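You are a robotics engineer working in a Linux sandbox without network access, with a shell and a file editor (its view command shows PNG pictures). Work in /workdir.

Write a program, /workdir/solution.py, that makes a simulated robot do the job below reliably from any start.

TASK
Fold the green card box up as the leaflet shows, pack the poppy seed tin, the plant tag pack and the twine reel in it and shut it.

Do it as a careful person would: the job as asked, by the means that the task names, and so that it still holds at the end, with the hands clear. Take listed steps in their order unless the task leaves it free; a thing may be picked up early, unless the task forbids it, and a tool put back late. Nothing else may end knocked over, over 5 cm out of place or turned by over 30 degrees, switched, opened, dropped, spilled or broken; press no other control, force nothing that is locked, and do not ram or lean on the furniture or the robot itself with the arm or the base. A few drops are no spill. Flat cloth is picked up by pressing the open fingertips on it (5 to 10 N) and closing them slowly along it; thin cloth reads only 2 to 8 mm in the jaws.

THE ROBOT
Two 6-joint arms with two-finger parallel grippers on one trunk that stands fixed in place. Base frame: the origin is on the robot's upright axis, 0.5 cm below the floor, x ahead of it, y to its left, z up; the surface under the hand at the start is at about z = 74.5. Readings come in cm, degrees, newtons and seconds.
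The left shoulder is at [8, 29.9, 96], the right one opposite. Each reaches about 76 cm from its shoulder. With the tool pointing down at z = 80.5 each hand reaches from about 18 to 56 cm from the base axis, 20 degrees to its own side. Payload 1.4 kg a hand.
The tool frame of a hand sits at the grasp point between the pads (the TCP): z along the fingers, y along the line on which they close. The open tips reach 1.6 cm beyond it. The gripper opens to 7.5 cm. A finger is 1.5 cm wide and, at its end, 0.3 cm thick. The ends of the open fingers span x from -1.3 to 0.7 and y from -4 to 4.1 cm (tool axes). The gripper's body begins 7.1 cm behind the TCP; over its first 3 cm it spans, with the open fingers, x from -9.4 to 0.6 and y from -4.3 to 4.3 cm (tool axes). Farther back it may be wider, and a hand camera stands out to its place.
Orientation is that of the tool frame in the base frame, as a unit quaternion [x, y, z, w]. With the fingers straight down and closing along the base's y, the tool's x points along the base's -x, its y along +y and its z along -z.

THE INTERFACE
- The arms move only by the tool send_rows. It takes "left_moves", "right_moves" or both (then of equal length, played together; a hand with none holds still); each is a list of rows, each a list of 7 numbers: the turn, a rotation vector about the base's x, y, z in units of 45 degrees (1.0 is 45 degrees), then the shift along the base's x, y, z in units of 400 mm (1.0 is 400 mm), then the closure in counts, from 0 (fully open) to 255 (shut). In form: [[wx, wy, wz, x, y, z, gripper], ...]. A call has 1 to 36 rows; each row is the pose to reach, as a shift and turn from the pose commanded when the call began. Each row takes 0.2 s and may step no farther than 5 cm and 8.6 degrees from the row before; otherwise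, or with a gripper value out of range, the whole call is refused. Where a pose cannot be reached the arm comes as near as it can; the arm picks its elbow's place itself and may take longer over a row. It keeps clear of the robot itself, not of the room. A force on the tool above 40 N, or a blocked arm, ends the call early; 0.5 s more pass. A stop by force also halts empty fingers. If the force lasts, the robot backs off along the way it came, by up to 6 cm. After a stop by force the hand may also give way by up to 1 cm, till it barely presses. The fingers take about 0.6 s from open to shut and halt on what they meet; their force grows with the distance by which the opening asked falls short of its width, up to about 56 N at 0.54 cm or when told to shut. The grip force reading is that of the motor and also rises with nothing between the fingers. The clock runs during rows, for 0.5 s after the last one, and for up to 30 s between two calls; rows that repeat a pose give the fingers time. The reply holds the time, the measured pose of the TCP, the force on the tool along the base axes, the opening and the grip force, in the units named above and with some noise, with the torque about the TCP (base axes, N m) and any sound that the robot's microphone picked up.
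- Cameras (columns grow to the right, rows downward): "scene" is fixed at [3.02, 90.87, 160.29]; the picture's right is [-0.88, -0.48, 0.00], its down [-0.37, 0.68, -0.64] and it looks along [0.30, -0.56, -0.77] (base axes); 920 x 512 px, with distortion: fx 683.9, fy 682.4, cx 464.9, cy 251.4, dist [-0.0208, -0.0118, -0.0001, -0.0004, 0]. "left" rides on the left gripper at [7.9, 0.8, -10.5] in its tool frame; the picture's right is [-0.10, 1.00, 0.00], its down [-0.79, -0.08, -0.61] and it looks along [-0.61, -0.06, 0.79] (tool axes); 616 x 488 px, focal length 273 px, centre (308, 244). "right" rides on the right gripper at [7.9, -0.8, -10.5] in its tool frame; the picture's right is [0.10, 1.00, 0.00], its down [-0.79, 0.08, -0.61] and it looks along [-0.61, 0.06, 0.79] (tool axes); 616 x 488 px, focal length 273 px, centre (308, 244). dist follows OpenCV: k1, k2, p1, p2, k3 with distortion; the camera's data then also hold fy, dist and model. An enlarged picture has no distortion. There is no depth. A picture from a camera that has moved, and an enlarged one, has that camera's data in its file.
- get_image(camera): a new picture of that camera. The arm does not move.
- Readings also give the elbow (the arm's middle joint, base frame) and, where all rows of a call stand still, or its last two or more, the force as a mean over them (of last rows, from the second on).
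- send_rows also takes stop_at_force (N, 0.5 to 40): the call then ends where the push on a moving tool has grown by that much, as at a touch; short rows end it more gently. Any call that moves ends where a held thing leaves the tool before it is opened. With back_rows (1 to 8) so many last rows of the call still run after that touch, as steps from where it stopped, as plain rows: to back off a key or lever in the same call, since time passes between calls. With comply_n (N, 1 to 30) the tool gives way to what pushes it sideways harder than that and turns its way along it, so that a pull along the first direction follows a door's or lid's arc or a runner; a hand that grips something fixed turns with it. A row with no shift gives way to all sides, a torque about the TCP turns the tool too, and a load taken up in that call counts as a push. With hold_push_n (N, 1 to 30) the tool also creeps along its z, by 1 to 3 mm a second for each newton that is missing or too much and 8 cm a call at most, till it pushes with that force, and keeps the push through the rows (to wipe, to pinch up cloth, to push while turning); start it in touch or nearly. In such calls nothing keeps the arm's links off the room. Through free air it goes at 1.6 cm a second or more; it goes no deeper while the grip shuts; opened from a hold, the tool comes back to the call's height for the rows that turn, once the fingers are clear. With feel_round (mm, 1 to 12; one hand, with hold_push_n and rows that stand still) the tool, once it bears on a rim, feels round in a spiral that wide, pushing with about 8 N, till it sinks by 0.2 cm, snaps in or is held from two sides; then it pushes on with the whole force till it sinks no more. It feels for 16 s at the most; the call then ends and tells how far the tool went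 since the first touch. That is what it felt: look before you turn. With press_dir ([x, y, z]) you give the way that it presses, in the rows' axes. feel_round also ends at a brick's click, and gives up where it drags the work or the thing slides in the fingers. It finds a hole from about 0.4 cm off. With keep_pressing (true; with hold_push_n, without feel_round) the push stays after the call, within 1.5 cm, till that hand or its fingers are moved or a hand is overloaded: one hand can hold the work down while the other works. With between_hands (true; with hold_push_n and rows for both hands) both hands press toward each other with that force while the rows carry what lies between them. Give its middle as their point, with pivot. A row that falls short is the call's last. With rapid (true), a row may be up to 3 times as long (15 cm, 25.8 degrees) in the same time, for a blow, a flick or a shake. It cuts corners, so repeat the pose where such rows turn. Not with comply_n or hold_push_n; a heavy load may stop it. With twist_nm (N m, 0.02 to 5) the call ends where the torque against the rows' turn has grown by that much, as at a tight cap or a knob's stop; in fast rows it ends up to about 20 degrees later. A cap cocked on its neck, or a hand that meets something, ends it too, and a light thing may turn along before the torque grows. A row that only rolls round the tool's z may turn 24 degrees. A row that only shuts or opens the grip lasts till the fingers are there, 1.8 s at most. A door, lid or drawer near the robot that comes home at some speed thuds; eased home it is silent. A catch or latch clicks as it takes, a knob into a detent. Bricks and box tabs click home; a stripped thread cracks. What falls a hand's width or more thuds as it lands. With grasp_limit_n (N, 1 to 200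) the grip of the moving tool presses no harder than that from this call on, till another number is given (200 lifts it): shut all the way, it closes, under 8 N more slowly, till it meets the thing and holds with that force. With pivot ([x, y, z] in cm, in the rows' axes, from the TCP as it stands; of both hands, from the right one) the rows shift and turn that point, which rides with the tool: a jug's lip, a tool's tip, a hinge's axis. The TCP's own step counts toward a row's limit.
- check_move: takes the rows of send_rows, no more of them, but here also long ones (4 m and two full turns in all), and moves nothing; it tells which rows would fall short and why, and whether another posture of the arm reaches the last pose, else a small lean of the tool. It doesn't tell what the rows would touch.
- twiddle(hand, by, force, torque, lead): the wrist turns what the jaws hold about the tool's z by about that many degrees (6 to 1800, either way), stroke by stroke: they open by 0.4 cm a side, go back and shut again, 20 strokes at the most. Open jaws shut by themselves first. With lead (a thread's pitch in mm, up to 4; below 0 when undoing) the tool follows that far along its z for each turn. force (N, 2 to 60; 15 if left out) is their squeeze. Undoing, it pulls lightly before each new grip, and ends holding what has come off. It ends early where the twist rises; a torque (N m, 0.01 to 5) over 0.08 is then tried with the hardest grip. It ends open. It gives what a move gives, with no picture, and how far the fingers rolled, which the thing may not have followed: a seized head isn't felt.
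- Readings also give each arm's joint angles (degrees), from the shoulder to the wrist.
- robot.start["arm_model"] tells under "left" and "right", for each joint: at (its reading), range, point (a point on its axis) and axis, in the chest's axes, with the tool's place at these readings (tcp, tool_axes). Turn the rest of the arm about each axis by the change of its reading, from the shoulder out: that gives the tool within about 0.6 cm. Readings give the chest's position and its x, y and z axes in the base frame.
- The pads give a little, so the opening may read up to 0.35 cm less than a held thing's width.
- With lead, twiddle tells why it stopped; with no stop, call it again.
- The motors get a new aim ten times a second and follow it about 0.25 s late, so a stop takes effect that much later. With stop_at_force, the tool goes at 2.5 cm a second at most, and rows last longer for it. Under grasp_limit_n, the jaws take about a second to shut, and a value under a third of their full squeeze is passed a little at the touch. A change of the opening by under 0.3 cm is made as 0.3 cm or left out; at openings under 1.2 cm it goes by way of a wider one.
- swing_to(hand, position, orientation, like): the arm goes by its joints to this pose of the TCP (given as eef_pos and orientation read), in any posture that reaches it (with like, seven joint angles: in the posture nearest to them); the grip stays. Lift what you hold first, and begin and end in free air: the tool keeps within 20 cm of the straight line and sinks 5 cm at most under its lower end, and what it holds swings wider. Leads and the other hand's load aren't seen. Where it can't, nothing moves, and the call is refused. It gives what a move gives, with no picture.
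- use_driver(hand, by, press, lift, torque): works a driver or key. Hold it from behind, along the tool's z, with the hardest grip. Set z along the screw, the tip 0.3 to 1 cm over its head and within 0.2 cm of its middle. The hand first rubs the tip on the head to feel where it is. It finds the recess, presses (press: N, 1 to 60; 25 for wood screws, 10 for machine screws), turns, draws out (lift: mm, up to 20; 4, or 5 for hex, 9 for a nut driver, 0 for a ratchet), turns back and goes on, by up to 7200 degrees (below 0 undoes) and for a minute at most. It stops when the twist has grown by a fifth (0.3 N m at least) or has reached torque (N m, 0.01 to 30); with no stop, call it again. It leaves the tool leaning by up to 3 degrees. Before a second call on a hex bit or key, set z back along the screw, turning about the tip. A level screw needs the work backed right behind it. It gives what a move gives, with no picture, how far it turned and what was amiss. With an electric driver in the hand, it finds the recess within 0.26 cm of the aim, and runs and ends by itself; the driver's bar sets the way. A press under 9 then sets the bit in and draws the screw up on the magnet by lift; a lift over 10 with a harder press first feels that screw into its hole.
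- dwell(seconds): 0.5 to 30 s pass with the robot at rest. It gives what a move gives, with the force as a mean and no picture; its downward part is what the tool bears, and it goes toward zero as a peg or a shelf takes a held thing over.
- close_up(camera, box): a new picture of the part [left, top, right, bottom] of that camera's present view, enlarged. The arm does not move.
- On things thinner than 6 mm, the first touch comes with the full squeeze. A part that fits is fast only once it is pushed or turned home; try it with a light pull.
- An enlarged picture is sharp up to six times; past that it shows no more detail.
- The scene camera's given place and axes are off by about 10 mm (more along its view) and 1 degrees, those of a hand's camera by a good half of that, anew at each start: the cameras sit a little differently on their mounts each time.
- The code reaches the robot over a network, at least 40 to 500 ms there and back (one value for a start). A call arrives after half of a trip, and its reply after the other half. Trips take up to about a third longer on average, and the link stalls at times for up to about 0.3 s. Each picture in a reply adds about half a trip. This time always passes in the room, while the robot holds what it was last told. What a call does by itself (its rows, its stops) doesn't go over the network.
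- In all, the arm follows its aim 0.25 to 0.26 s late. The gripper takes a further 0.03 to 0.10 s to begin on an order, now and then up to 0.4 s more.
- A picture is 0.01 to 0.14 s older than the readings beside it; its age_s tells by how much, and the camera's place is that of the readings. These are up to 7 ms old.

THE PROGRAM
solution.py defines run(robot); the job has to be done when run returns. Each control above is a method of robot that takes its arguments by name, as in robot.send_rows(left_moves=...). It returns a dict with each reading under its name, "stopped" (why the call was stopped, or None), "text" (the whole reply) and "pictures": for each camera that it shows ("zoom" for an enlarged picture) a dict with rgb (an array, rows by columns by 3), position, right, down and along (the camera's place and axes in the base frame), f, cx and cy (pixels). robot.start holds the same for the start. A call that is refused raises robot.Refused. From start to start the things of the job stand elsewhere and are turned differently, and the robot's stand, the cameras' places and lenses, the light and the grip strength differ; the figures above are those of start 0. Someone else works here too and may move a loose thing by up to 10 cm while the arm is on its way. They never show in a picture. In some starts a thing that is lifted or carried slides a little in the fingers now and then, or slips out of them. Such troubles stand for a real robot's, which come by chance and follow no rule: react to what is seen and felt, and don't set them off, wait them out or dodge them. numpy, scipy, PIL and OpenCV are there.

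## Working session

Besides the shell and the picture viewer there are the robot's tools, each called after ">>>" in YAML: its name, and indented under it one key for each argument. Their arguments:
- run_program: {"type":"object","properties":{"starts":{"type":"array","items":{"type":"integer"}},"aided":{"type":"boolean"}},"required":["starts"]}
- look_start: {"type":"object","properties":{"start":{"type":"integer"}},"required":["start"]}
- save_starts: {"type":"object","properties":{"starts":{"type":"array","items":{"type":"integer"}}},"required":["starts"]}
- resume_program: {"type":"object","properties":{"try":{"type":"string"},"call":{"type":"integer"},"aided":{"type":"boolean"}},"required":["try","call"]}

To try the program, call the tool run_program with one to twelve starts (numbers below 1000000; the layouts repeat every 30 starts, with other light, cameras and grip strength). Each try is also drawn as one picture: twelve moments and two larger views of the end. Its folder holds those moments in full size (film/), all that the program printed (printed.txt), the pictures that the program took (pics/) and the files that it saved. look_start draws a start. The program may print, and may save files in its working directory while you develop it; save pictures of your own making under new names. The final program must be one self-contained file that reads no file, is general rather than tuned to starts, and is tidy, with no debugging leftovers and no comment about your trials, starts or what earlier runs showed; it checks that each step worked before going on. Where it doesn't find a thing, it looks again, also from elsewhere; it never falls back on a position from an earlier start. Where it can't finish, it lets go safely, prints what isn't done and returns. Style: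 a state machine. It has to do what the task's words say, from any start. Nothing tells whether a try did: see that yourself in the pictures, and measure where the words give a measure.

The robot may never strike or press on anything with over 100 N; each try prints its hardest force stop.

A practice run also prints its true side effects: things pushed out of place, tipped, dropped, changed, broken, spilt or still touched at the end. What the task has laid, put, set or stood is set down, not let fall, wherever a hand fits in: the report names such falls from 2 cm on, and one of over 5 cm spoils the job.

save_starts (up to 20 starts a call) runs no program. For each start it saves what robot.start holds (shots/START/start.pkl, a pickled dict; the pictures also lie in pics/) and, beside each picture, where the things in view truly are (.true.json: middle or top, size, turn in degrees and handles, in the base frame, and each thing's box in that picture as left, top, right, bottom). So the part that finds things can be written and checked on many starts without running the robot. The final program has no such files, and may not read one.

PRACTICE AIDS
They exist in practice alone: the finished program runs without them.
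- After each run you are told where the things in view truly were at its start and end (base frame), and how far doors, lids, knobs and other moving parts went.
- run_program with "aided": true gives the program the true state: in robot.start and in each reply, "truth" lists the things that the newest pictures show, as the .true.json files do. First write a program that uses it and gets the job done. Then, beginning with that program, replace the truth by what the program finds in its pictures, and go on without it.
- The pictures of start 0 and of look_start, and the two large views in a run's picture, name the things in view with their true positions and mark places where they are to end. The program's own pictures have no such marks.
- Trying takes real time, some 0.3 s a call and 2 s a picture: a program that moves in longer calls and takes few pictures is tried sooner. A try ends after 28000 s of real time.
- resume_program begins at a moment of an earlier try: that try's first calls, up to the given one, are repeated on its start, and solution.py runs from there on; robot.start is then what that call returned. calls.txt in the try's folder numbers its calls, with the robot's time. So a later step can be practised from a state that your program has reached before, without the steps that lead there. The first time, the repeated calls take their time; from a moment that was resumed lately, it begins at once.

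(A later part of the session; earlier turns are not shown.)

```bash
cd /workdir; sed -n 1,330p dev/ops.py
```

```text
# ---------------------------------------------------------------- handling the box and the goods

NO_FORCE = np.zeros(3)
CARRY = 6.3  # height at which goods go over the wall
SIGHT = np.array([-0.28, 0.0, 0.96])  # a hand camera's free line of sight past the fingers


def sided(name, side):
    return name + ("+" if side > 0 else "-")


def touch(box, panel, spot, T, gap=0.0, finger=0):
    """Tip place at which a finger (+1, -1, or 0 for both shut) bears on the outer face of a panel at spot."""
    R, p = box.frame(panel)
    pts = np.vstack([FINGER * [1, f, 1] for f in ((finger,) if finger else (1, -1))]) @ T.T @ R
    over = inside(PANELS[panel][3], pts[:, :2] + spot)
    depth = pts[over, 2].max() if over.any() else 0.0
    return p + R @ [*spot, -HALF - depth] - T[:, 1] * finger * gap / 2


class Moves:
    """Ways of the hands about the box."""

    def __init__(s, bot):
        s.bot, s.left, s.right = bot, bot.left, bot.right
        s.box, s.shapes, s.goods = None, [], {}  # shapes: other crease angles that the box may have just now
        s.holder, s.carrying, s.calibrated = None, None, False

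    def other(s, arm):
        return s.bot.left if arm is s.bot.right else s.bot.right

    def leaning(s, arm, extra):
        """A lean of the hand toward its shoulder."""
        return rot(heading(homeward(arm.name, s.box.p) + 90), extra)

    def T(s, arm, yaw, lean=0.0, toward=0.0, extra=0.0):
        """A hand posture in the box's frame, mirrored for the right arm."""
        return s.leaning(arm, extra) @ s.box.R @ tool(yaw * arm.side, lean, toward * arm.side)

    def within_reach(s, arm, make, most=35):
        """The waypoints make(extra) for the least extra lean that brings them all within reach."""
        for extra in range(0, most, 4):
            ways = make(extra)
            if min(arm.margin(w["p"], w["R"]) for w in ways) > 6:
                return ways
        raise OutOfReach(f"the {arm.name} hand cannot reach {np.round(ways[0]['p'])}")

    def above(s, p, height):
        return np.array([p[0], p[1], max(p[2], s.box.p[2] + height)])

    def over(s, arm, p, R):
        """The pose above p that is clear of the box, leaning and then drawn toward the shoulder as far as reach asks."""
        height = max(9.0, 2 + max(s.box.on(name, *corner)[2] for name in PANELS for corner in PANELS[name][3]) - s.box.p[2])
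        home = homeward(arm.name, p)
        ways = [dict(p=s.above(p, height) + heading(home) * max(0, lean - 20) / 2, R=rot(heading(home + 90), min(lean, 20)) @ R) for lean in range(0, 37, 2)]
        return next((way for way in ways if arm.margin(way["p"], way["R"]) > 4), ways[0])

    def travel(s, arm, way):
        """Waypoints that rise clear of the box, swing over and come down to way."""
        return [dict(s.over(arm, *arm.target()), force=NO_FORCE), dict(s.over(arm, way["p"], way["R"]), gap=way.get("gap", 0), swing=True), way]

    def post(s, arm, place, facing, lean):
        """Bring the open hand to place(T), leaning to the side that its camera is on."""
        def make(extra):
            T = s.leaning(arm, extra) @ tool(facing * arm.side, lean, facing * arm.side)
            return [dict(p=place(T), R=T, gap=7.5)]
        way, = s.within_reach(arm, make)
        s.let_go(arm)
        if np.linalg.norm(way["p"] - arm.target()[0]) > 2:
            arm.move(*s.travel(arm, way), rest=1, step=3.5, turn=7)
        arm.settle()

    def aim(s, arm, target, facing=125, lean=22, distance=42):
        """Bring the hand to where its camera looks past the fingers at target."""
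        distance = min(distance, 9 + math.hypot(*(target - shoulder(arm.name))[:2]))
        s.post(arm, lambda T: target + T @ (TIP - CAM_P[arm.name] - distance * SIGHT), facing, lean)

    def aside(s, arm):
        s.post(arm, lambda T: np.maximum(s.box.p + [-4, 23 * arm.side, 18], [31, -50, 0]), 130, 30)

    def park(s, arm, beyond=0.0):
        s.post(arm, lambda T: np.array([30, max(32, beyond * arm.side + 22) * arm.side, 96.0]), 150, 10)

    def look(s, arm):
        """Bring the model of the box up to date with the cameras of the free hands; from elsewhere if it doesn't show."""
        before = s.box
        for facing in (125, 100, 150):
            s.aim(arm, s.box.p, facing)
            if not s.holder:
                s.aside(s.other(arm))
            views = [free.view() for free in (arm, s.other(arm)) if free is not s.holder]
            if s.see(views, HELD if s.holder else FREE if s.calibrated else UNKNOWN, s.shapes):
                if s.holder and np.linalg.norm(s.box.p - before.p) > 2.5:
                    raise Trouble("the box has moved under the holding hand")
                return
            s.box = search_box([View(s.bot.picture("scene")), *views], s.box)
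        raise Trouble("the box is not to be seen")

    def see(s, views, pose, shapes):
        """Fit the model of the box to the views; tells whether it shows in them."""
        box, share = locate_box(views, s.box, pose, (0.3, 0.15) if s.calibrated else (3, 0.7), shapes)
        if share > 0.45:
            s.box = box
        return share > 0.45

    def hold(s, arm, u, v, posture, force, brace=(0, 0), gap=0.0, alone=True):
        """Press the base on to the table with the fingertips."""
        s.let_go(arm)
        if alone:
            s.aside(s.other(arm))
        p = s.box.at(u, arm.side * v, HALF + 0.15 + gap / 2 * math.sin(math.radians(posture[1])))
        way, = s.within_reach(arm, lambda extra: [dict(p=p, R=s.T(arm, *posture, extra), gap=gap)])
        arm.move(*s.travel(arm, dict(way, p=p + 1.2 * Z)), dict(way, n=2), dict(force=-force * Z, n=2), dict(force=s.box.R @ [*brace, -force]))
        s.holder = arm

    def let_go(s, arm):
        if s.holder is arm:
            s.holder = None
            arm.move(dict(force=NO_FORCE, n=2), dict(p=arm.target()[0] + 2 * Z, n=2))

    def drag(s, arms, place, turn):
        """Slide the flat blank under the fingertips to a place; two hands also turn it."""
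        shift, strokes = np.r_[place - s.box.p[:2], 0], {}
        steps = np.linspace(0, 1, 3 + int(np.linalg.norm(shift) + abs(turn) / 5))
        for arm in arms:
            places = [s.box.p + shift * t + rot(Z, turn * (t - 0.5)) @ [-5.5, 11 * arm.side * (len(arms) - 1), 0.3] for t in steps]
            strokes[arm] = s.within_reach(arm, lambda extra: [dict(p=p, R=s.leaning(arm, extra) @ tool(180 - 12 * arm.side, 15, 90 * arm.side)) for p in places], 50)
        s.bot.play({arm: arm.plan([*s.travel(arm, dict(ways[0], p=ways[0]["p"] + 2 * Z)), dict(p=ways[0]["p"] - (0.3 if s.calibrated else 1.2) * Z, n=6)])
                    for arm, ways in strokes.items()})
        for arm, ways in strokes.items():
            down, stroke = (arm.tip()[0] - ways[0]["p"]) * Z, ways[-1]["p"] - ways[0]["p"]
            pull = heading(azimuth(stroke)) * min(3.8, 1.8 + 0.35 * np.linalg.norm(stroke))
            strokes[arm] = [dict(w, p=w["p"] + down, force=pull - 5 * Z) for w in ways]
            s.note("drag", arm)
        s.bot.play({arm: arm.plan(ways) for arm, ways in strokes.items()}, rest=1)
        s.bot.play({arm: arm.plan([dict(p=arm.tip()[0], force=NO_FORCE, n=2), dict(p=arm.tip()[0] + 3 * Z, n=3)]) for arm in arms})
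        s.box = s.box.moved(shift, turn)

    def prise(s, arm, panel, crease, spot, inward, posture, gap, push, lift, angle):
        """Lift a flat panel by pressing a fingertip against its cut edge and carrying that edge up."""
        spot, inward = np.array(spot), np.array(inward, float)

        def make(extra):
            T, ahead = rot(s.box.R[:, 1], -extra) @ s.T(arm, *posture), s.box.R @ [*inward, 0]
            ends = np.vstack([(FINGER[FINGER[:, 2] == 0] + [0, gap / 2, 0]) * [1, f, 1] for f in (1, -1)]) @ T.T
            ends = ends[ends[:, 2] < ends[:, 2].min() + 0.3]
            lead = ahead * (ends @ ahead).max() + Z * ends[:, 2].min()

            def way(th, along, z, force, n):
                box = s.box.but({crease: th})
                R, p = box.frame(panel)
                return dict(p=p + R @ [*(spot + inward * along), z] - lead, R=T, gap=gap, force=R @ force, n=n, axes=R)
            ways = [way(0, -0.55, 1.5, [0, 0, 0], 1), way(0, -0.55, -HALF, [0, 0, 0], 3), way(0, -0.55, -HALF, [0, 0, -4], 2),
                    way(0, 0.3, -HALF, [*inward * push, -3], 5), way(0, 0.3, -HALF, [*inward * push, 0], 4)]
            return ways + [way(th, 0.3, -HALF, [*inward * push, lift * min(1, th / 12)], 2) for th in np.arange(4, angle + 1, 4.0)]
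        ways = s.within_reach(arm, make)
        arm.move(*s.travel(arm, ways[0]))
        arm.move(*ways[1:3])
        arm.move(ways[3])
        arm.move(ways[4])
        s.note("bite", arm)
        s.follow(arm, ways[5:] + ways[-1:] * 2, 5, 3, (0, 0, 1))
        s.note("prise", arm)
        s.bot.wait(1.0)
        arm.move(dict(p=ways[-1]["p"] - s.box.R @ [*inward * 2.0, 0], force=np.zeros(3), n=3))

    def sweep(s, arm, panel, spot, states, posture, force, gap=0.0):
        """Waypoints at which a fingertip bears on spot while the box goes through these states (crease angles)."""
        states = [st if isinstance(st, dict) else {panel: st} for st in states]

        def make(extra):
            ways = []
            for state in states:
                box, th = s.box.but(state), state.get(panel)
                T, axes = s.T(arm, *(posture(th) if callable(posture) else posture), extra), box.frame(panel)[0]
                p = touch(box, panel, spot(th) if callable(spot) else spot, T, gap, -np.sign(gap * T[:, 1] @ axes[:, 2]))
                ways.append(dict(p=s.above(p, 0.35), R=T, gap=gap, force=axes[:, 2] * force, axes=axes))
            return ways
        return s.within_reach(arm, make)

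    def follow(s, arm, ways, most=5.0, chunk=3, free=(1, 1, 1)):
        """Go through waypoints in short stages, adding up to most newtons where the card holds the fingers back."""
        more = np.zeros(3)
        for i in range(0, len(ways), chunk):
            part = ways[i:i + chunk]
            axes = part[-1]["axes"]
            for _ in range(4):
                arm.move(*[dict(w, force=w["force"] + w["axes"] @ more) for w in part])
                more += 0.7 * arm.shortfall(axes, free)
                more *= min(1.0, most / (np.linalg.norm(more) + 1e-9))
                if (arm.target()[0] - arm.tip()[0]) @ axes[:, 2] < 0.6 or np.linalg.norm(more) > most - 0.01:
                    break
                part = [dict(part[-1], n=1)]
            if (arm.target()[0] - arm.tip()[0]) @ axes[:, 2] > 2.5:
                s.note("stuck", arm)
                raise Trouble("the card does not give way")

    def prise_side(s, arm):
        panel = sided("side", arm.side)
        s.prise(arm, panel, panel, (-1.5, 14.39 * arm.side), (0, -arm.side), (180, 12, 90), 4.0, 11, 4.5, 40)
        s.look(arm)

    def fold_side(s, arm):
        panel, sd = sided("side", arm.side), arm.side
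        ways = s.sweep(arm, panel, (-1, 12.7 * sd), np.linspace(20, 142, 19), (180, 40, 90), 3.5)
        arm.move(*s.travel(arm, dict(p=s.box.at(-1, 15.6 * sd, 1.8), R=ways[0]["R"], gap=0)), dict(p=s.box.at(-1, 15.6 * sd, 0.6), n=3))
        if s.box.angles[panel] < 30:
            depth = min(1.2, 6.2 * math.sin(math.radians(s.box.angles[panel])) - 0.45)
            first = s.sweep(arm, panel, lambda th: (-1, sd * (14.39 - depth * math.cos(math.radians(50 - th)))), np.linspace(s.box.angles[panel], 65, 12), (180, 40, 90), 4)
            push = -s.box.R[:, 1] * sd * 4
            arm.move(dict(p=s.box.at(-1, 15.3 * sd, 0), force=-2 * Z, n=2), dict(p=s.box.at(-1, (14.5 - 0.65 * depth) * sd, 0), force=push - Z, n=4))
            s.note("under", arm)
            s.follow(arm, [dict(w, force=w["force"] - w["axes"][:, 1] * sd * 3, n=2) for w in first], 5, 2, (0, 0, 1))
            s.note("first", arm)
        arm.move(dict(ways[0], n=4, force=NO_FORCE))
        s.follow(arm, ways[1:10])
        s.follow(arm, [dict(w, force=w["axes"] @ [0, 0, 6]) for w in ways[10:] + ways[-1:] * 5], 3, 2, (0, 0, 1))
        s.note("over", arm)
        s.bot.wait(4.0)
        arm.move(*[dict(w, force=NO_FORCE) for w in ways[:4:-2]])
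        s.box = s.box.but({panel: 82})
        s.look(arm)

    def fold_front_ear(s, arm):
        panel = sided("fear", arm.side)

        def spot(th):
            return -11.0, arm.side * np.interp(th, [0, 70], [10.5, 11.5])

        def posture(th):
            return np.interp(th, [0, 45], [180, 222]), np.interp(th, [30, 75, 105], [12, 20, 10]), np.interp(th, [0, 70], [90, 155])
        s.fold_ear(arm, panel, s.sweep(arm, panel, spot, np.linspace(-15, 115, 14), posture, 0.7, 3.0), 7, 72)

    def fold_back_ear(s, arm):
        panel = sided("bear", arm.side)
        s.fold_ear(arm, panel, s.sweep(arm, panel, (10.0, arm.side * 12.0), np.linspace(-20, 152, 18), (180, 6, 90), 0.7), 8, 86)

    def fold_ear(s, arm, panel, ways, back_to, rest):
        arm.move(*s.travel(arm, dict(ways[0], force=NO_FORCE)))
        s.follow(arm, ways[1:] + ways[-1:] * 2, 1, 3)
        s.note("ear", arm)
        s.bot.wait(3.0)
        arm.move(*[dict(w, force=NO_FORCE) for w in ways[back_to:][::-1]])
        s.box = s.box.but({panel: rest})
        s.look(arm)

    def carried(s, panel, spot, T, boxes, **more):
        """Waypoints of a hand that has pinched a panel at spot, as the box goes through these states."""
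        grip = s.box.frame(panel)[0].T @ T
        return [dict(p=box.on(panel, *spot), R=box.frame(panel)[0] @ grip, box=box, **more) for box in boxes]

    def pinch(s, arm, way, gap, via=()):
        """Come in from above, or along the fingers by way of other postures, and shut them on the card."""
        first, *more = [dict(p=w["p"] - 4.2 * w["R"][:, 2], R=w["R"], gap=gap) for w in via] or [dict(p=way["p"] + 4 * Z, R=way["R"], gap=gap)]
        s.let_go(arm)
        s.park(s.other(arm))
        arm.move(*s.travel(arm, first), *more, dict(p=[way, *via][-1]["p"], n=4), dict(p=way["p"], gap=0, n=5), rest=2)
        s.note("pinch", arm)
        if not 0.08 < arm.opening() < 0.7:
            raise Trouble("the fingers have not got hold of the card")

    def unpinch(s, arm, gap, out=Z):
        arm.move(dict(force=NO_FORCE), dict(gap=gap, n=4), dict(p=arm.target()[0] + 4 * out, n=3))

    def tilt_front(s, arm):
        """Break the front crease by tipping the box over it while the front wall stays on the table."""
        panel = sided("side", arm.side)
        T = rot(s.box.R[:, 0], arm.side * (s.box.angles[panel] - 90)) @ s.T(arm, 180, 18, 0)
        flat = s.box.but({"front": 0})
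        ways = s.carried(panel, (-4.2, 11.2 * arm.side), T, [flat.but({"front": th}, "front") for th in np.linspace(0, 52, 12)], force=-4 * Z)
        s.pinch(arm, ways[0], 2.5)
        arm.move(*ways)
        s.note("tilt", arm)
        s.bot.wait(3.0)
        arm.move(*ways[::-1])
        s.unpinch(arm, 2.5)
        s.box = s.box.but({"front": 23})
        s.look(arm)

    def roll_front(s, arm):
        sd = arm.side
        spot = (-15.3, 5.3 * sd)

        def make(extra):
            T, ways = s.T(arm, 90, 33, 90, extra), []
            finger = np.sign(T[:, 1] @ s.box.R[:, 0])
            for turn in np.arange(20, 271, 10.0):
                bend = max(np.interp(turn, [20, 50], [0, 10]), turn - 90)
                top = min(0.85 * bend, 90)
                box = s.box.but({"front": turn - bend, "top": top, "inner": bend - top})
                pad = touch(box, "inner", spot, T, 0, finger)
                reach = (s.box.R.T @ (pad - s.box.p))[0] + 6.81
                gap = 0.0 if turn < 90 else float(np.clip(reach + np.interp(turn, [180, 220], [1.0, 0]), 0, 7.5))
                normal = box.frame("inner")[0][:, 2]
                force = normal * np.interp(turn, [90, 120], [2, 4])
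                if turn > 180:
                    force = -np.interp(turn, [190, 230, 270], [4.5, 5, 6]) * Z + s.box.R[:, 0] * 2
                ways.append(dict(p=s.above(pad - T[:, 1] * finger * gap / 2, 1.3 if turn < 90 else 0.3), R=T, gap=gap, force=force, n=1 + (turn > 180), axes=box.frame("inner")[0]))
            return ways
        ways = s.within_reach(arm, make)
        if s.box.angles["top"] > 30:
            # A wall that has sprung back keeps its bends: the near finger stands it up, then the far one steps on the inner wall.
            behind = [dict(ways[0], p=s.box.at(u + 3.75, spot[1], z), gap=7.5, force=NO_FORCE) for u, z in ((-12, 3.2), (-8, 3.4), (-6.8, 3.6), (-6.9, 4.4))]
            rising, bending, sinking = behind[:2], behind[2:], [dict(ways[18], force=NO_FORCE, n=5)] + ways[18:23]
        else:
            rising, bending, sinking = ways[:8], ways[8:17], ways[17:23]
        arm.move(*s.travel(arm, dict(rising[0], p=rising[0]["p"] - s.box.R[:, 0], force=NO_FORCE)), grasp_limit_n=14)
        s.follow(arm, rising, 4, 3)
        s.holder.move(dict(p=s.holder.target()[0] + s.box.R[:, 1] * sd * 1.1, gap=4.5, n=6), rest=3, grasp_limit_n=5)
        s.note("clamp", s.holder)
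        s.follow(arm, bending, 4, 3)
        s.holder.move(dict(p=s.holder.target()[0] + s.box.R[:, 1] * -sd * 0.5, gap=6.4, n=3), rest=1, grasp_limit_n=200)
        arm.move(*sinking, rest=1)
        s.note("roll", arm)
        arm.move(dict(force=-9 * Z, n=2), rest=1)
        s.note("low", arm)
        arm.move(dict(p=s.box.at(-6.3, spot[1], 0.6), force=-3 * Z, gap=0, n=6), rest=5, grasp_limit_n=200)
        s.note("squeeze", arm)
        s.box = s.box.but({"front": 90, "top": 80, "inner": 100, "side+": 89, "side-": 89, "fear+": 89, "fear-": 89})
        for squeeze in (8, 10):
            arm.move(dict(gap=0), rest=3, grasp_limit_n=squeeze)
            arm.move(dict(p=s.box.at(-6.3, spot[1], 0.3), force=-16 * Z, n=4), rest=2)
            s.note("stroke", arm)
            arm.move(dict(p=s.box.at(-6.3, spot[1], 0.9), force=-2 * Z, n=3))
            if s.bot.clicks >= 2:
                break
            arm.move(dict(gap=1.4, force=NO_FORCE, n=3), dict(p=s.box.at(-6.3, spot[1], 1.5), n=3), dict(gap=0, n=3))
        s.hold(s.holder, 3.5, 5.5, (173, 20, 90), 12, alone=False)
        arm.move(dict(gap=3.0, force=NO_FORCE, n=4), grasp_limit_n=200)
```

```bash
cd /workdir; sed -n 331,620p dev/ops.py
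```

```text
    def lock_front(s, arm):
        T = s.T(arm, 90, 38, 160)
        p = s.box.at(-5.85, 3.0 * arm.side, 4.9) - T @ [-0.4, -0.75 * np.sign(T[:, 1] @ s.box.R[:, 0]), -2.6]
        arm.move(dict(p=s.above(arm.target()[0], 7)), dict(p=s.above(p, 7), R=T, gap=0), dict(p=p + 1.5 * Z), dict(p=p, n=2))
        for force in (8, 16, 24):
            if force < 20 or s.bot.clicks < 2:
                arm.move(dict(force=s.box.R @ [-0.2 * force, 0, -force], n=2), rest=1)
                s.note("press", arm)
        s.bot.wait(3.0)
        arm.move(dict(force=NO_FORCE, n=2), dict(p=p + 2 * Z, n=2))
        s.box = s.box.but({"top": 88, "inner": 92})

    def tilt_back(s, arm):
        """Stand the box on its back wall; half way up it is drawn near, where the wrist can lean farthest."""
        def ways(angles, places, press):
            steps = np.linspace(0, 1, 2 + int(abs(angles[1] - angles[0]) / 4 + abs(places[1] - places[0])))
            boxes = [flat.but({"back": np.interp(t, (0, 1), angles)}, "back").moved(X * (np.interp(t, (0, 1), places) - x) + Z * 0.4 * (not press)) for t in steps]
            return s.carried(sided("side", arm.side), (2.5, 12.2 * arm.side), s.T(arm, 180, 51, 180), boxes, force=-press * Z)
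        x, flat = s.box.p[0], s.box.but({"back": 0})
        start, stand = ways((0, 52), (x, x), 3), [w for w in ways((32, 89), (28.5, 28.5), 4) if arm.margin(w["p"], w["R"]) > 4]
        s.pinch(arm, start[0], 2.5)
        arm.move(*start, *ways((52, 28), (x, x), 0), *ways((28, 32), (x, 28.5), 0))
        arm.move(*stand, rest=1)
        s.bot.wait(6.0)
        s.note("tilt", arm)
        arm.move(*stand[:3:-1], *ways((45, 45), (28.5, 36), 0), *ways((45, 0), (36, 36), 0))
        s.note("down", arm)
        s.box = s.box.moved(X * (36 - x)).but({"back": 33, "lid": 0.5})
        s.unpinch(arm, 2.5)
        s.look(arm)

    def slide(s, arm, place, turn, slack=1.0):
        """Take the box by its right side and slide it to a place and heading."""
        start, shift = azimuth(s.box.R[:, 0]), np.r_[place - s.box.p[:2], 0]
        if np.linalg.norm(shift) < slack and abs(turn - start) < 3.5 * slack:
            return
        steps = np.linspace(0, 1, 2 + int(max(abs(turn - start) / 5, np.linalg.norm(shift))))
        boxes = [s.box.moved(shift * t, (turn - start) * t) for t in steps]
        ways = s.within_reach(arm, lambda extra: s.carried("side-", (0, -12.2), s.T(arm, 180, 0, 0, extra), boxes))
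        s.pinch(arm, ways[0], 2.5)
        arm.move(*ways, rest=1)
        s.box = boxes[-1]
        s.unpinch(arm, 2.5)
        s.look(arm)

    def fold_flap(s, arm, panel, spot, facing, last, lean, swivel, shift=0.0, sink=0.0):
        """Pinch a flap of the raised lid and turn it far over, while the box bears on the table and swivels along."""
        out, back, rest = np.cross(Z, [*PANELS[panel][2], 0]), s.box.angles["back"], 0.635 * (last - 11)
        first = max(30, s.box.angles[panel])

        def make(extra):
            grip = rot(Z, lean + math.copysign(extra, lean)) @ np.array([np.cross(out, facing * Z), facing * Z, -out]).T

            def way(th, t=0.0, sunk=0.0, z=0.0):
                box = s.box.moved(shift * t, swivel * t).but({"back": back - sunk}).but({"back": back, panel: th}, "back")
                return dict(p=box.on(panel, *spot, z), R=box.frame(panel)[0] @ grip, box=box)
            return ([way(th, z=-1.0) for th in np.linspace(90, first, 4)] + [way(first + (last - first) * t, t, sink * t) for t in np.linspace(0, 1, 26)]
                    + [way(last + (rest - last) * t, 1, sink * (1 - t)) for t in np.linspace(0, 1, 12)])
        ways = s.within_reach(arm, make, 17)
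        s.pinch(arm, ways[4], 7.0, ways[:4])
        arm.move(*[dict(w, force=-Z) for w in ways[4:30]])
        s.note("over", arm)
        s.bot.wait(15.0)
        arm.move(*ways[30:])
        s.box = ways[-1]["box"]
        s.unpinch(arm, 3.0, -arm.target()[1][:, 2])
        s.look(arm)

    def spot(s, name, places):
        """Look for one of the goods at these places, from several sides; whatever else shows is noted too."""
        for facing, lean, least in ((112, 20, 2.3), (140, 8, 2.3), (95, 30, 2.0)):
            for place in places:
                arm = s.left if place[1] > s.box.p[1] - 9 else s.right
                s.aside(s.other(arm))
                with contextlib.suppress(OutOfReach):
                    s.aim(arm, place, facing, lean, 38)
                found = find_goods(arm.view(), np.r_[place[:2], s.box.p[2] + GOODS_TOP], 22, least)
                s.goodnote(found)
                s.goods.update(found)
                if name in found:
                    return found[name]
        raise Trouble(f"the {name} is not to be seen")

    def leeway(s, thing):
        """How far a thing keeps within the room that the shut lid's wings and flap leave in the box."""
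        u, v, _ = ((footprint(thing) - s.box.p) @ s.box.R).T
        return min(u.min() + 5.3, 6.7 - u.max(), 8.9 - np.abs(v).max())

    def free_place(s, name, slot):
        """The thing as it would lie at the free place of the box that is nearest to its slot."""
        thing, others = s.goods[name], cKDTree(np.vstack([[0, 0, 0], *(footprint(s.goods[other]) for other in s.goods if other != name)]))
        options = []
        for turn in (None,) if thing.across is None else (0, 90):
            for du, dv in np.mgrid[-7:7.1:0.7, -11.2:11.3:0.7].reshape(2, -1).T:
                there = Thing(s.box.at(slot[0] + du, slot[1] + dv, GOODS_TOP), thing.width, None if turn is None else azimuth(s.box.R[:, 0]) + turn)
                if s.leeway(there) > 1:
                    options.append((min(others.query(footprint(there))[0].min(), 0.9) - 0.1 * math.hypot(du, dv) - 0.004 * (turn or 0), there))
        return max(options, key=lambda option: option[0])[1]

    def grips(s, name, there):
        """The arm, and its waypoints at the thing and at its place in the box, that keep the hand clearest of all else."""
        obstacles = [footprint(s.goods[other]) - down * Z for other in s.goods if other != name for down in (0, 0.8, 1.6)]
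        obstacles = cKDTree(np.vstack(obstacles + [s.box.surface(panel) for panel in NAMES[1:]]))

        def best(arm, thing, lean):
            home, gap = homeward(arm.name, thing.p), min(7.5, thing.width + (1.3 if s.leeway(thing) > -2 else 2.8))
            hand, options = np.vstack([(FINGER[::4] + [0, gap / 2, 0]) * [1, f, 1] for f in (1, -1)] + [HAND_HULL]), [(-9, None)]
            for yaw in home + np.arange(-60, 61, 15) if thing.across is None else (thing.across + 90, thing.across - 90):
                T = tool(yaw, lean, yaw)
                p = thing.p - (GOODS_TOP - 0.6) * Z + T[:, 2] * [1, 1, 0]
                if min(arm.margin(p + way, T) for way in (0, CARRY * Z, -7 * T[:, 2])) > 4:
                    x, _, z = (p + HAND_HULL @ T.T).min(0)
                    room = min(obstacles.query(p + hand @ T.T)[0].min(), x - 16, z - s.box.p[2] - 2, 1.5)
                    options.append((room + 0.3 * heading(yaw) @ heading(110 * arm.side), dict(p=p, R=T, gap=gap)))
            return max(options, key=lambda option: option[0])
        plans = [(arm, lean, best(arm, s.goods[name], lean), best(arm, there, lean)) for arm in (s.right, s.left) for lean in range(0, 46, 5)]
        arm, _, take, put = max(plans, key=lambda plan: min(plan[2][0] - 0.4, plan[3][0]) + 0.2 * (plan[2][0] + plan[3][0]) - 0.01 * plan[1] + 0.1 * min(0, 5 + plan[0].side * s.goods[name].p[1]))
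        if min(take[0], put[0]) < 0:
            raise Trouble(f"no hand can get at the {name}")
        s.gripnote(arm, _, take, put)
        return arm, take[1], put[1]

    def pick_up(s, arm, name, take):
        thing, hover = s.goods[name], dict(take, p=take["p"] - 7 * take["R"][:, 2], gap=7.5)
        s.park(s.other(arm), thing.p[1])
        arm.move(*s.travel(arm, hover), rest=1)
        now = find_goods(arm.view(), thing.p, 7, 2.0).get(name)
        s.goodnote({name: now} if now else {})
        if now is None or np.linalg.norm(now.p - thing.p) > 2:
            raise Trouble(f"the {name} is no longer where it was")
        _, closing, along = take["R"].T
        take = dict(take, p=take["p"] + (now.p - thing.p + closing * ((now.p - thing.p) @ closing)) / 2)
        arm.move(dict(take, p=take["p"] - 2.7 * along, n=3), rest=1)
        take["p"] = take["p"] + 0.7 * (arm.target()[0] - arm.tip()[0])
        # The fingers close in above the tray's rim and stay off its floor, so that they don't drag it along.
        arm.move(dict(p=take["p"] - along, n=3), dict(gap=thing.width + 1.2, n=4), dict(p=take["p"], n=3), rest=1)
        s.note("land", arm)
        if arm.tip()[0][2] - take["p"][2] > 1.1:
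            raise Trouble(f"a finger has come down on the {name}")
        arm.move(dict(gap=0, n=3), rest=4, grasp_limit_n=12)
        s.note("grip", arm)
        if abs(arm.opening() - thing.width) > 1:
            raise Trouble(f"the fingers have not got hold of the {name}")
        s.carrying = arm, dict(p=take["p"], R=take["R"])

    def put_down(s, arm, name, put):
        """Carry what the hand holds low round the raised lid and over the wall, and set it down."""
        p, width = arm.target()[0], arm.opening()
        u, v, _ = s.box.R.T @ (p - s.box.p)
        arm.move(dict(p=p + 3 * Z, n=4), dict(p=s.box.at(min(u, 2), np.clip(v, -17, 17), CARRY + 0.3), n=3), step=1.5)
        if arm.opening() > width - 1:
            arm.move(dict(p=put["p"] + CARRY * Z, R=put["R"]), dict(p=put["p"] + 2.9 * Z, n=3), rest=1, step=1.5)
            place = put["p"] + (arm.target()[0] - arm.tip()[0]) * [0.7, 0.7, 0]
        if arm.opening() < width - 1:
            s.carrying = None
            raise Trouble(f"the {name} has slipped from the fingers")
        arm.move(dict(p=place + 0.7 * Z, n=2), dict(p=place - 0.3 * Z, force=-Z, n=4), rest=1)
        s.note("put", arm)
        if arm.tip()[0][2] - place[2] > 1.3 and arm.opening() > width - 1:
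            raise Trouble(f"the {name} does not come down to the floor of the box")
        s.carrying = None
        arm.move(dict(gap=width + 0.9, force=NO_FORCE, n=3), rest=2)
        arm.move(dict(p=place + CARRY * Z, n=4), grasp_limit_n=200)

    def release(s):
        """Put back what is being carried, take the load off both hands, open them a little and draw them out."""
        s.bot.wait(0.5)
        for arm in s.bot.arms:
            if arm.stopped:
                arm.cmd = (*arm.measured(), arm.cmd[2])
            arm.settle()
            arm.restart()
        if s.carrying:
            (arm, take), s.carrying = s.carrying, None
            arm.move(dict(p=s.above(arm.tip()[0], CARRY)), dict(take, p=take["p"] + CARRY * Z), dict(take, n=6), rest=1)
        s.holder = None
        for arm in s.bot.arms:
            p, T = arm.tip()
            out = next((p + way for way in (2 * Z - 2 * T[:, 2], -2 * T[:, 2]) if p[2] < s.box.p[2] + 16 and arm.margin(p + way, T) > 2), p)
            arm.move(dict(gap=min(7.5, arm.opening() + 1.2), n=4), dict(p=out, n=6), grasp_limit_n=12)
            arm.move(dict(), grasp_limit_n=200)

    def on_lid(s, arm, back, lid, inset=3.5, lean=0.0, gap=7.5, tuck=None):
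        """The far finger on the lid, inset from its front edge; given tuck, the near finger bends the flap to that angle."""
        box, v = s.box.but({"back": back, "lid": lid, "tuck": tuck or s.box.angles["tuck"]}), 0.5 * arm.side
        axes, far = box.frame("lid")[0], box.on("lid", 23.71 - inset, v, -HALF)
        force = axes[:, 2] * 2.0
        if back + lid <= 90:
            far, force = box.on("lid", 23.71, v) + s.box.R @ [HALF, 0, -0.2 - inset], -s.box.R[:, 0] * back / 70
        elif lid > 60:
            axes, force = tool(0), s.box.R @ [np.interp(tuck or 0, [80, 110], [-0.7, 2]), 0, -np.interp(back + lid, [160, 167, 172], [0.3, 2, 5])]
        if tuck:
            span = s.box.R.T @ (far - box.on("tuck", 27.0, v, -HALF))
            lean, gap = math.degrees(math.atan2(span[2], span[0])), np.linalg.norm(span)
        T = rot(s.box.R[:, 0], np.interp(back + lid, [40, 80], [-15, 0]) * arm.side) @ s.T(arm, 90, lean, 180)
        return dict(p=far - T[:, 1] * arm.side * gap / 2, R=T, gap=gap, box=box, axes=axes, force=force)

    def lid_contact(s, arm):
        """The lid's angle and the far finger's inset, as the place of that finger tells them."""
        p, T = arm.tip()
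        u, _, z = s.box.R.T @ (p + T[:, 1] * arm.side * arm.opening() / 2 - s.box.at(6.66, 0, 4.71))
        return math.degrees(math.atan2(-u, z)), float(np.clip(12.34 - math.hypot(u, z), 2.5, 4.5))

    def hold_front_wall(s, arm):
        """Press on the end of the front wall's top, where the lid's flap passes by."""
        p = s.box.at(-6.4, arm.side * 8.2, 5.1)
        arm.move(*s.travel(arm, dict(p=p + 1.5 * Z, R=s.T(arm, 180, 55, 100), gap=0)), rest=1)
        arm.move(dict(p=p + (arm.target()[0] - arm.tip()[0]) * [0.7, 0.7, 0], force=-2 * Z, n=3), dict(force=-13 * Z, n=3), rest=1)
        s.holder = arm
        s.note("hold", arm)
        if np.linalg.norm(arm.tip()[0] - p) > 1.2:
            raise Trouble("the fingers have slipped off the front wall")

    def bring_lid_over(s, arm):
        """Push the back wall up and the lid three quarters of the way down."""
        back, lid = s.box.angles["back"], max(0, s.box.angles["lid"])
        states = [(b, lid) for b in np.arange(min(back, 89), 90, 5.0) if b + lid < 152] + [(90, th) for th in np.linspace(lid, 62, 2 + int(abs(62 - lid) / 3.5))]

        def way(back, lid, extra):
            lean = np.interp(back + lid, [30, 70], [extra / 2, 0])
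            inset = 6.5 * math.tan(math.radians(min(back + lid, 60))) - 7.5 * math.sin(math.radians(lean)) - 0.9
            return s.on_lid(arm, back, lid, np.clip(inset, 0.5, np.interp(back + lid, [45, 85], [2.5, 3.5])), lean)
        ways = s.within_reach(arm, lambda extra: [way(*state, extra) for state in states])
        arm.move(*s.travel(arm, dict(ways[0], p=ways[0]["p"] + s.box.R[:, 0] * 1.5, force=NO_FORCE)))
        s.note("hook", arm)
        s.follow(arm, ways, 2, 4)
        s.note("up %.0f %.1f" % s.lid_contact(arm), arm)
        if not s.rather(ways[-1]["box"]):
            raise Trouble("the finger has lost the lid")
        s.box = ways[-1]["box"]

    def rather(s, box):
        """Whether the hands' cameras show this box rather than the one last seen."""
        views = [arm.view() for arm in s.bot.arms]
        return mismatch(box, views) < mismatch(s.box, views)

    def tuck_in(s, arm):
        """Bend the flap in between the fingers and lead it down behind the front wall; if it catches, lift it again."""
        near = [s.on_lid(arm, 90, 62, lean=9 * t, gap=7.5 - 1.3 * t) for t in np.linspace(0, 1, 6)]
        bend = [s.on_lid(arm, 90 - 5 * t, 62 + 5 * t, tuck=80 + 40 * t) for t in np.linspace(0, 1, 12)]
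        down = [s.on_lid(arm, 85, lid, tuck=120) for lid in np.linspace(70, 81, 9)]
        arm.move(dict(), grasp_limit_n=12)
        s.follow(arm, near + bend, 3, 3)
        s.note("bend", arm)
        s.follow(arm, down, 2, 3, (0, 0, 1))
        s.note("down", arm)
        entered = arm.tip()[0][2] - arm.target()[0][2] < 0.45
        if not entered:
            arm.move(*(near + bend + down)[::-1])
        return entered

    def leave_front_wall(s, arm):
        p, T = arm.target()
        s.holder, forward = None, -s.box.R[:, 0]
        arm.move(dict(force=NO_FORCE, n=2), dict(p=p + 0.4 * Z), dict(p=p + 0.5 * Z + forward - T[:, 2], n=2), dict(p=p + Z + 1.5 * forward - 8 * T[:, 2]))
        s.note("off", arm)

    def free_flap(s, arm):
        """Draw the near finger out from between the flap and the wall while the far one keeps the lid down."""
        lean, gap = math.degrees(math.acos(-arm.target()[1][2, 2])), arm.gap
        arm.move(*[s.on_lid(arm, 86, 82 + 4 * t, lean=lean - (lean + 5) * t, gap=gap + (4.4 - gap) * min(1, 2 * t)) for t in np.linspace(0, 1, 10)], grasp_limit_n=200)
        s.note("level", arm)
        s.follow(arm, [s.on_lid(arm, 87, 86 + 3 * t, lean=-5, gap=4.4 + 3.1 * t) for t in np.linspace(0, 1, 6)], 2, 6, (0, 0, 1))
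        s.note("open %.0f %.1f" % s.lid_contact(arm), arm)
        if s.lid_contact(arm)[0] < 79:
            raise Trouble("the flap has not stayed behind the front wall")
        s.box = s.box.but({"back": 87, "lid": 90, "tuck": 88, "bear+": 89, "bear-": 89})

    def watch(s, arm):
        """See from the side where the box stands while the other hand holds its lid."""
        angles = s.box.angles
        s.aim(arm, s.box.p, 115, 40, 36)
        s.see([arm.view()], FREE, [])
        s.box = s.box.but(angles)

    def press_lid(s, arm):
        """Press the lid home and keep it there while its creases settle."""
        ways = [s.on_lid(arm, 89, th, 3.0, lean=-5) for th in np.linspace(75, 93, 10)]
        if np.linalg.norm(arm.tip()[0] - ways[-1]["p"]) > 4:
            arm.move(*s.travel(arm, dict(ways[0], force=NO_FORCE)), *ways[:7])
        arm.move(*ways[7:], dict(force=-13 * Z, n=4))
        s.bot.wait(10.0)
        s.note("home", arm)
        arm.move(*[dict(w, force=NO_FORCE) for w in ways[::-1]])
        s.note("out", arm)
        s.box = s.box.but({"back": 88, "lid": 93, "tuck": 86})
```

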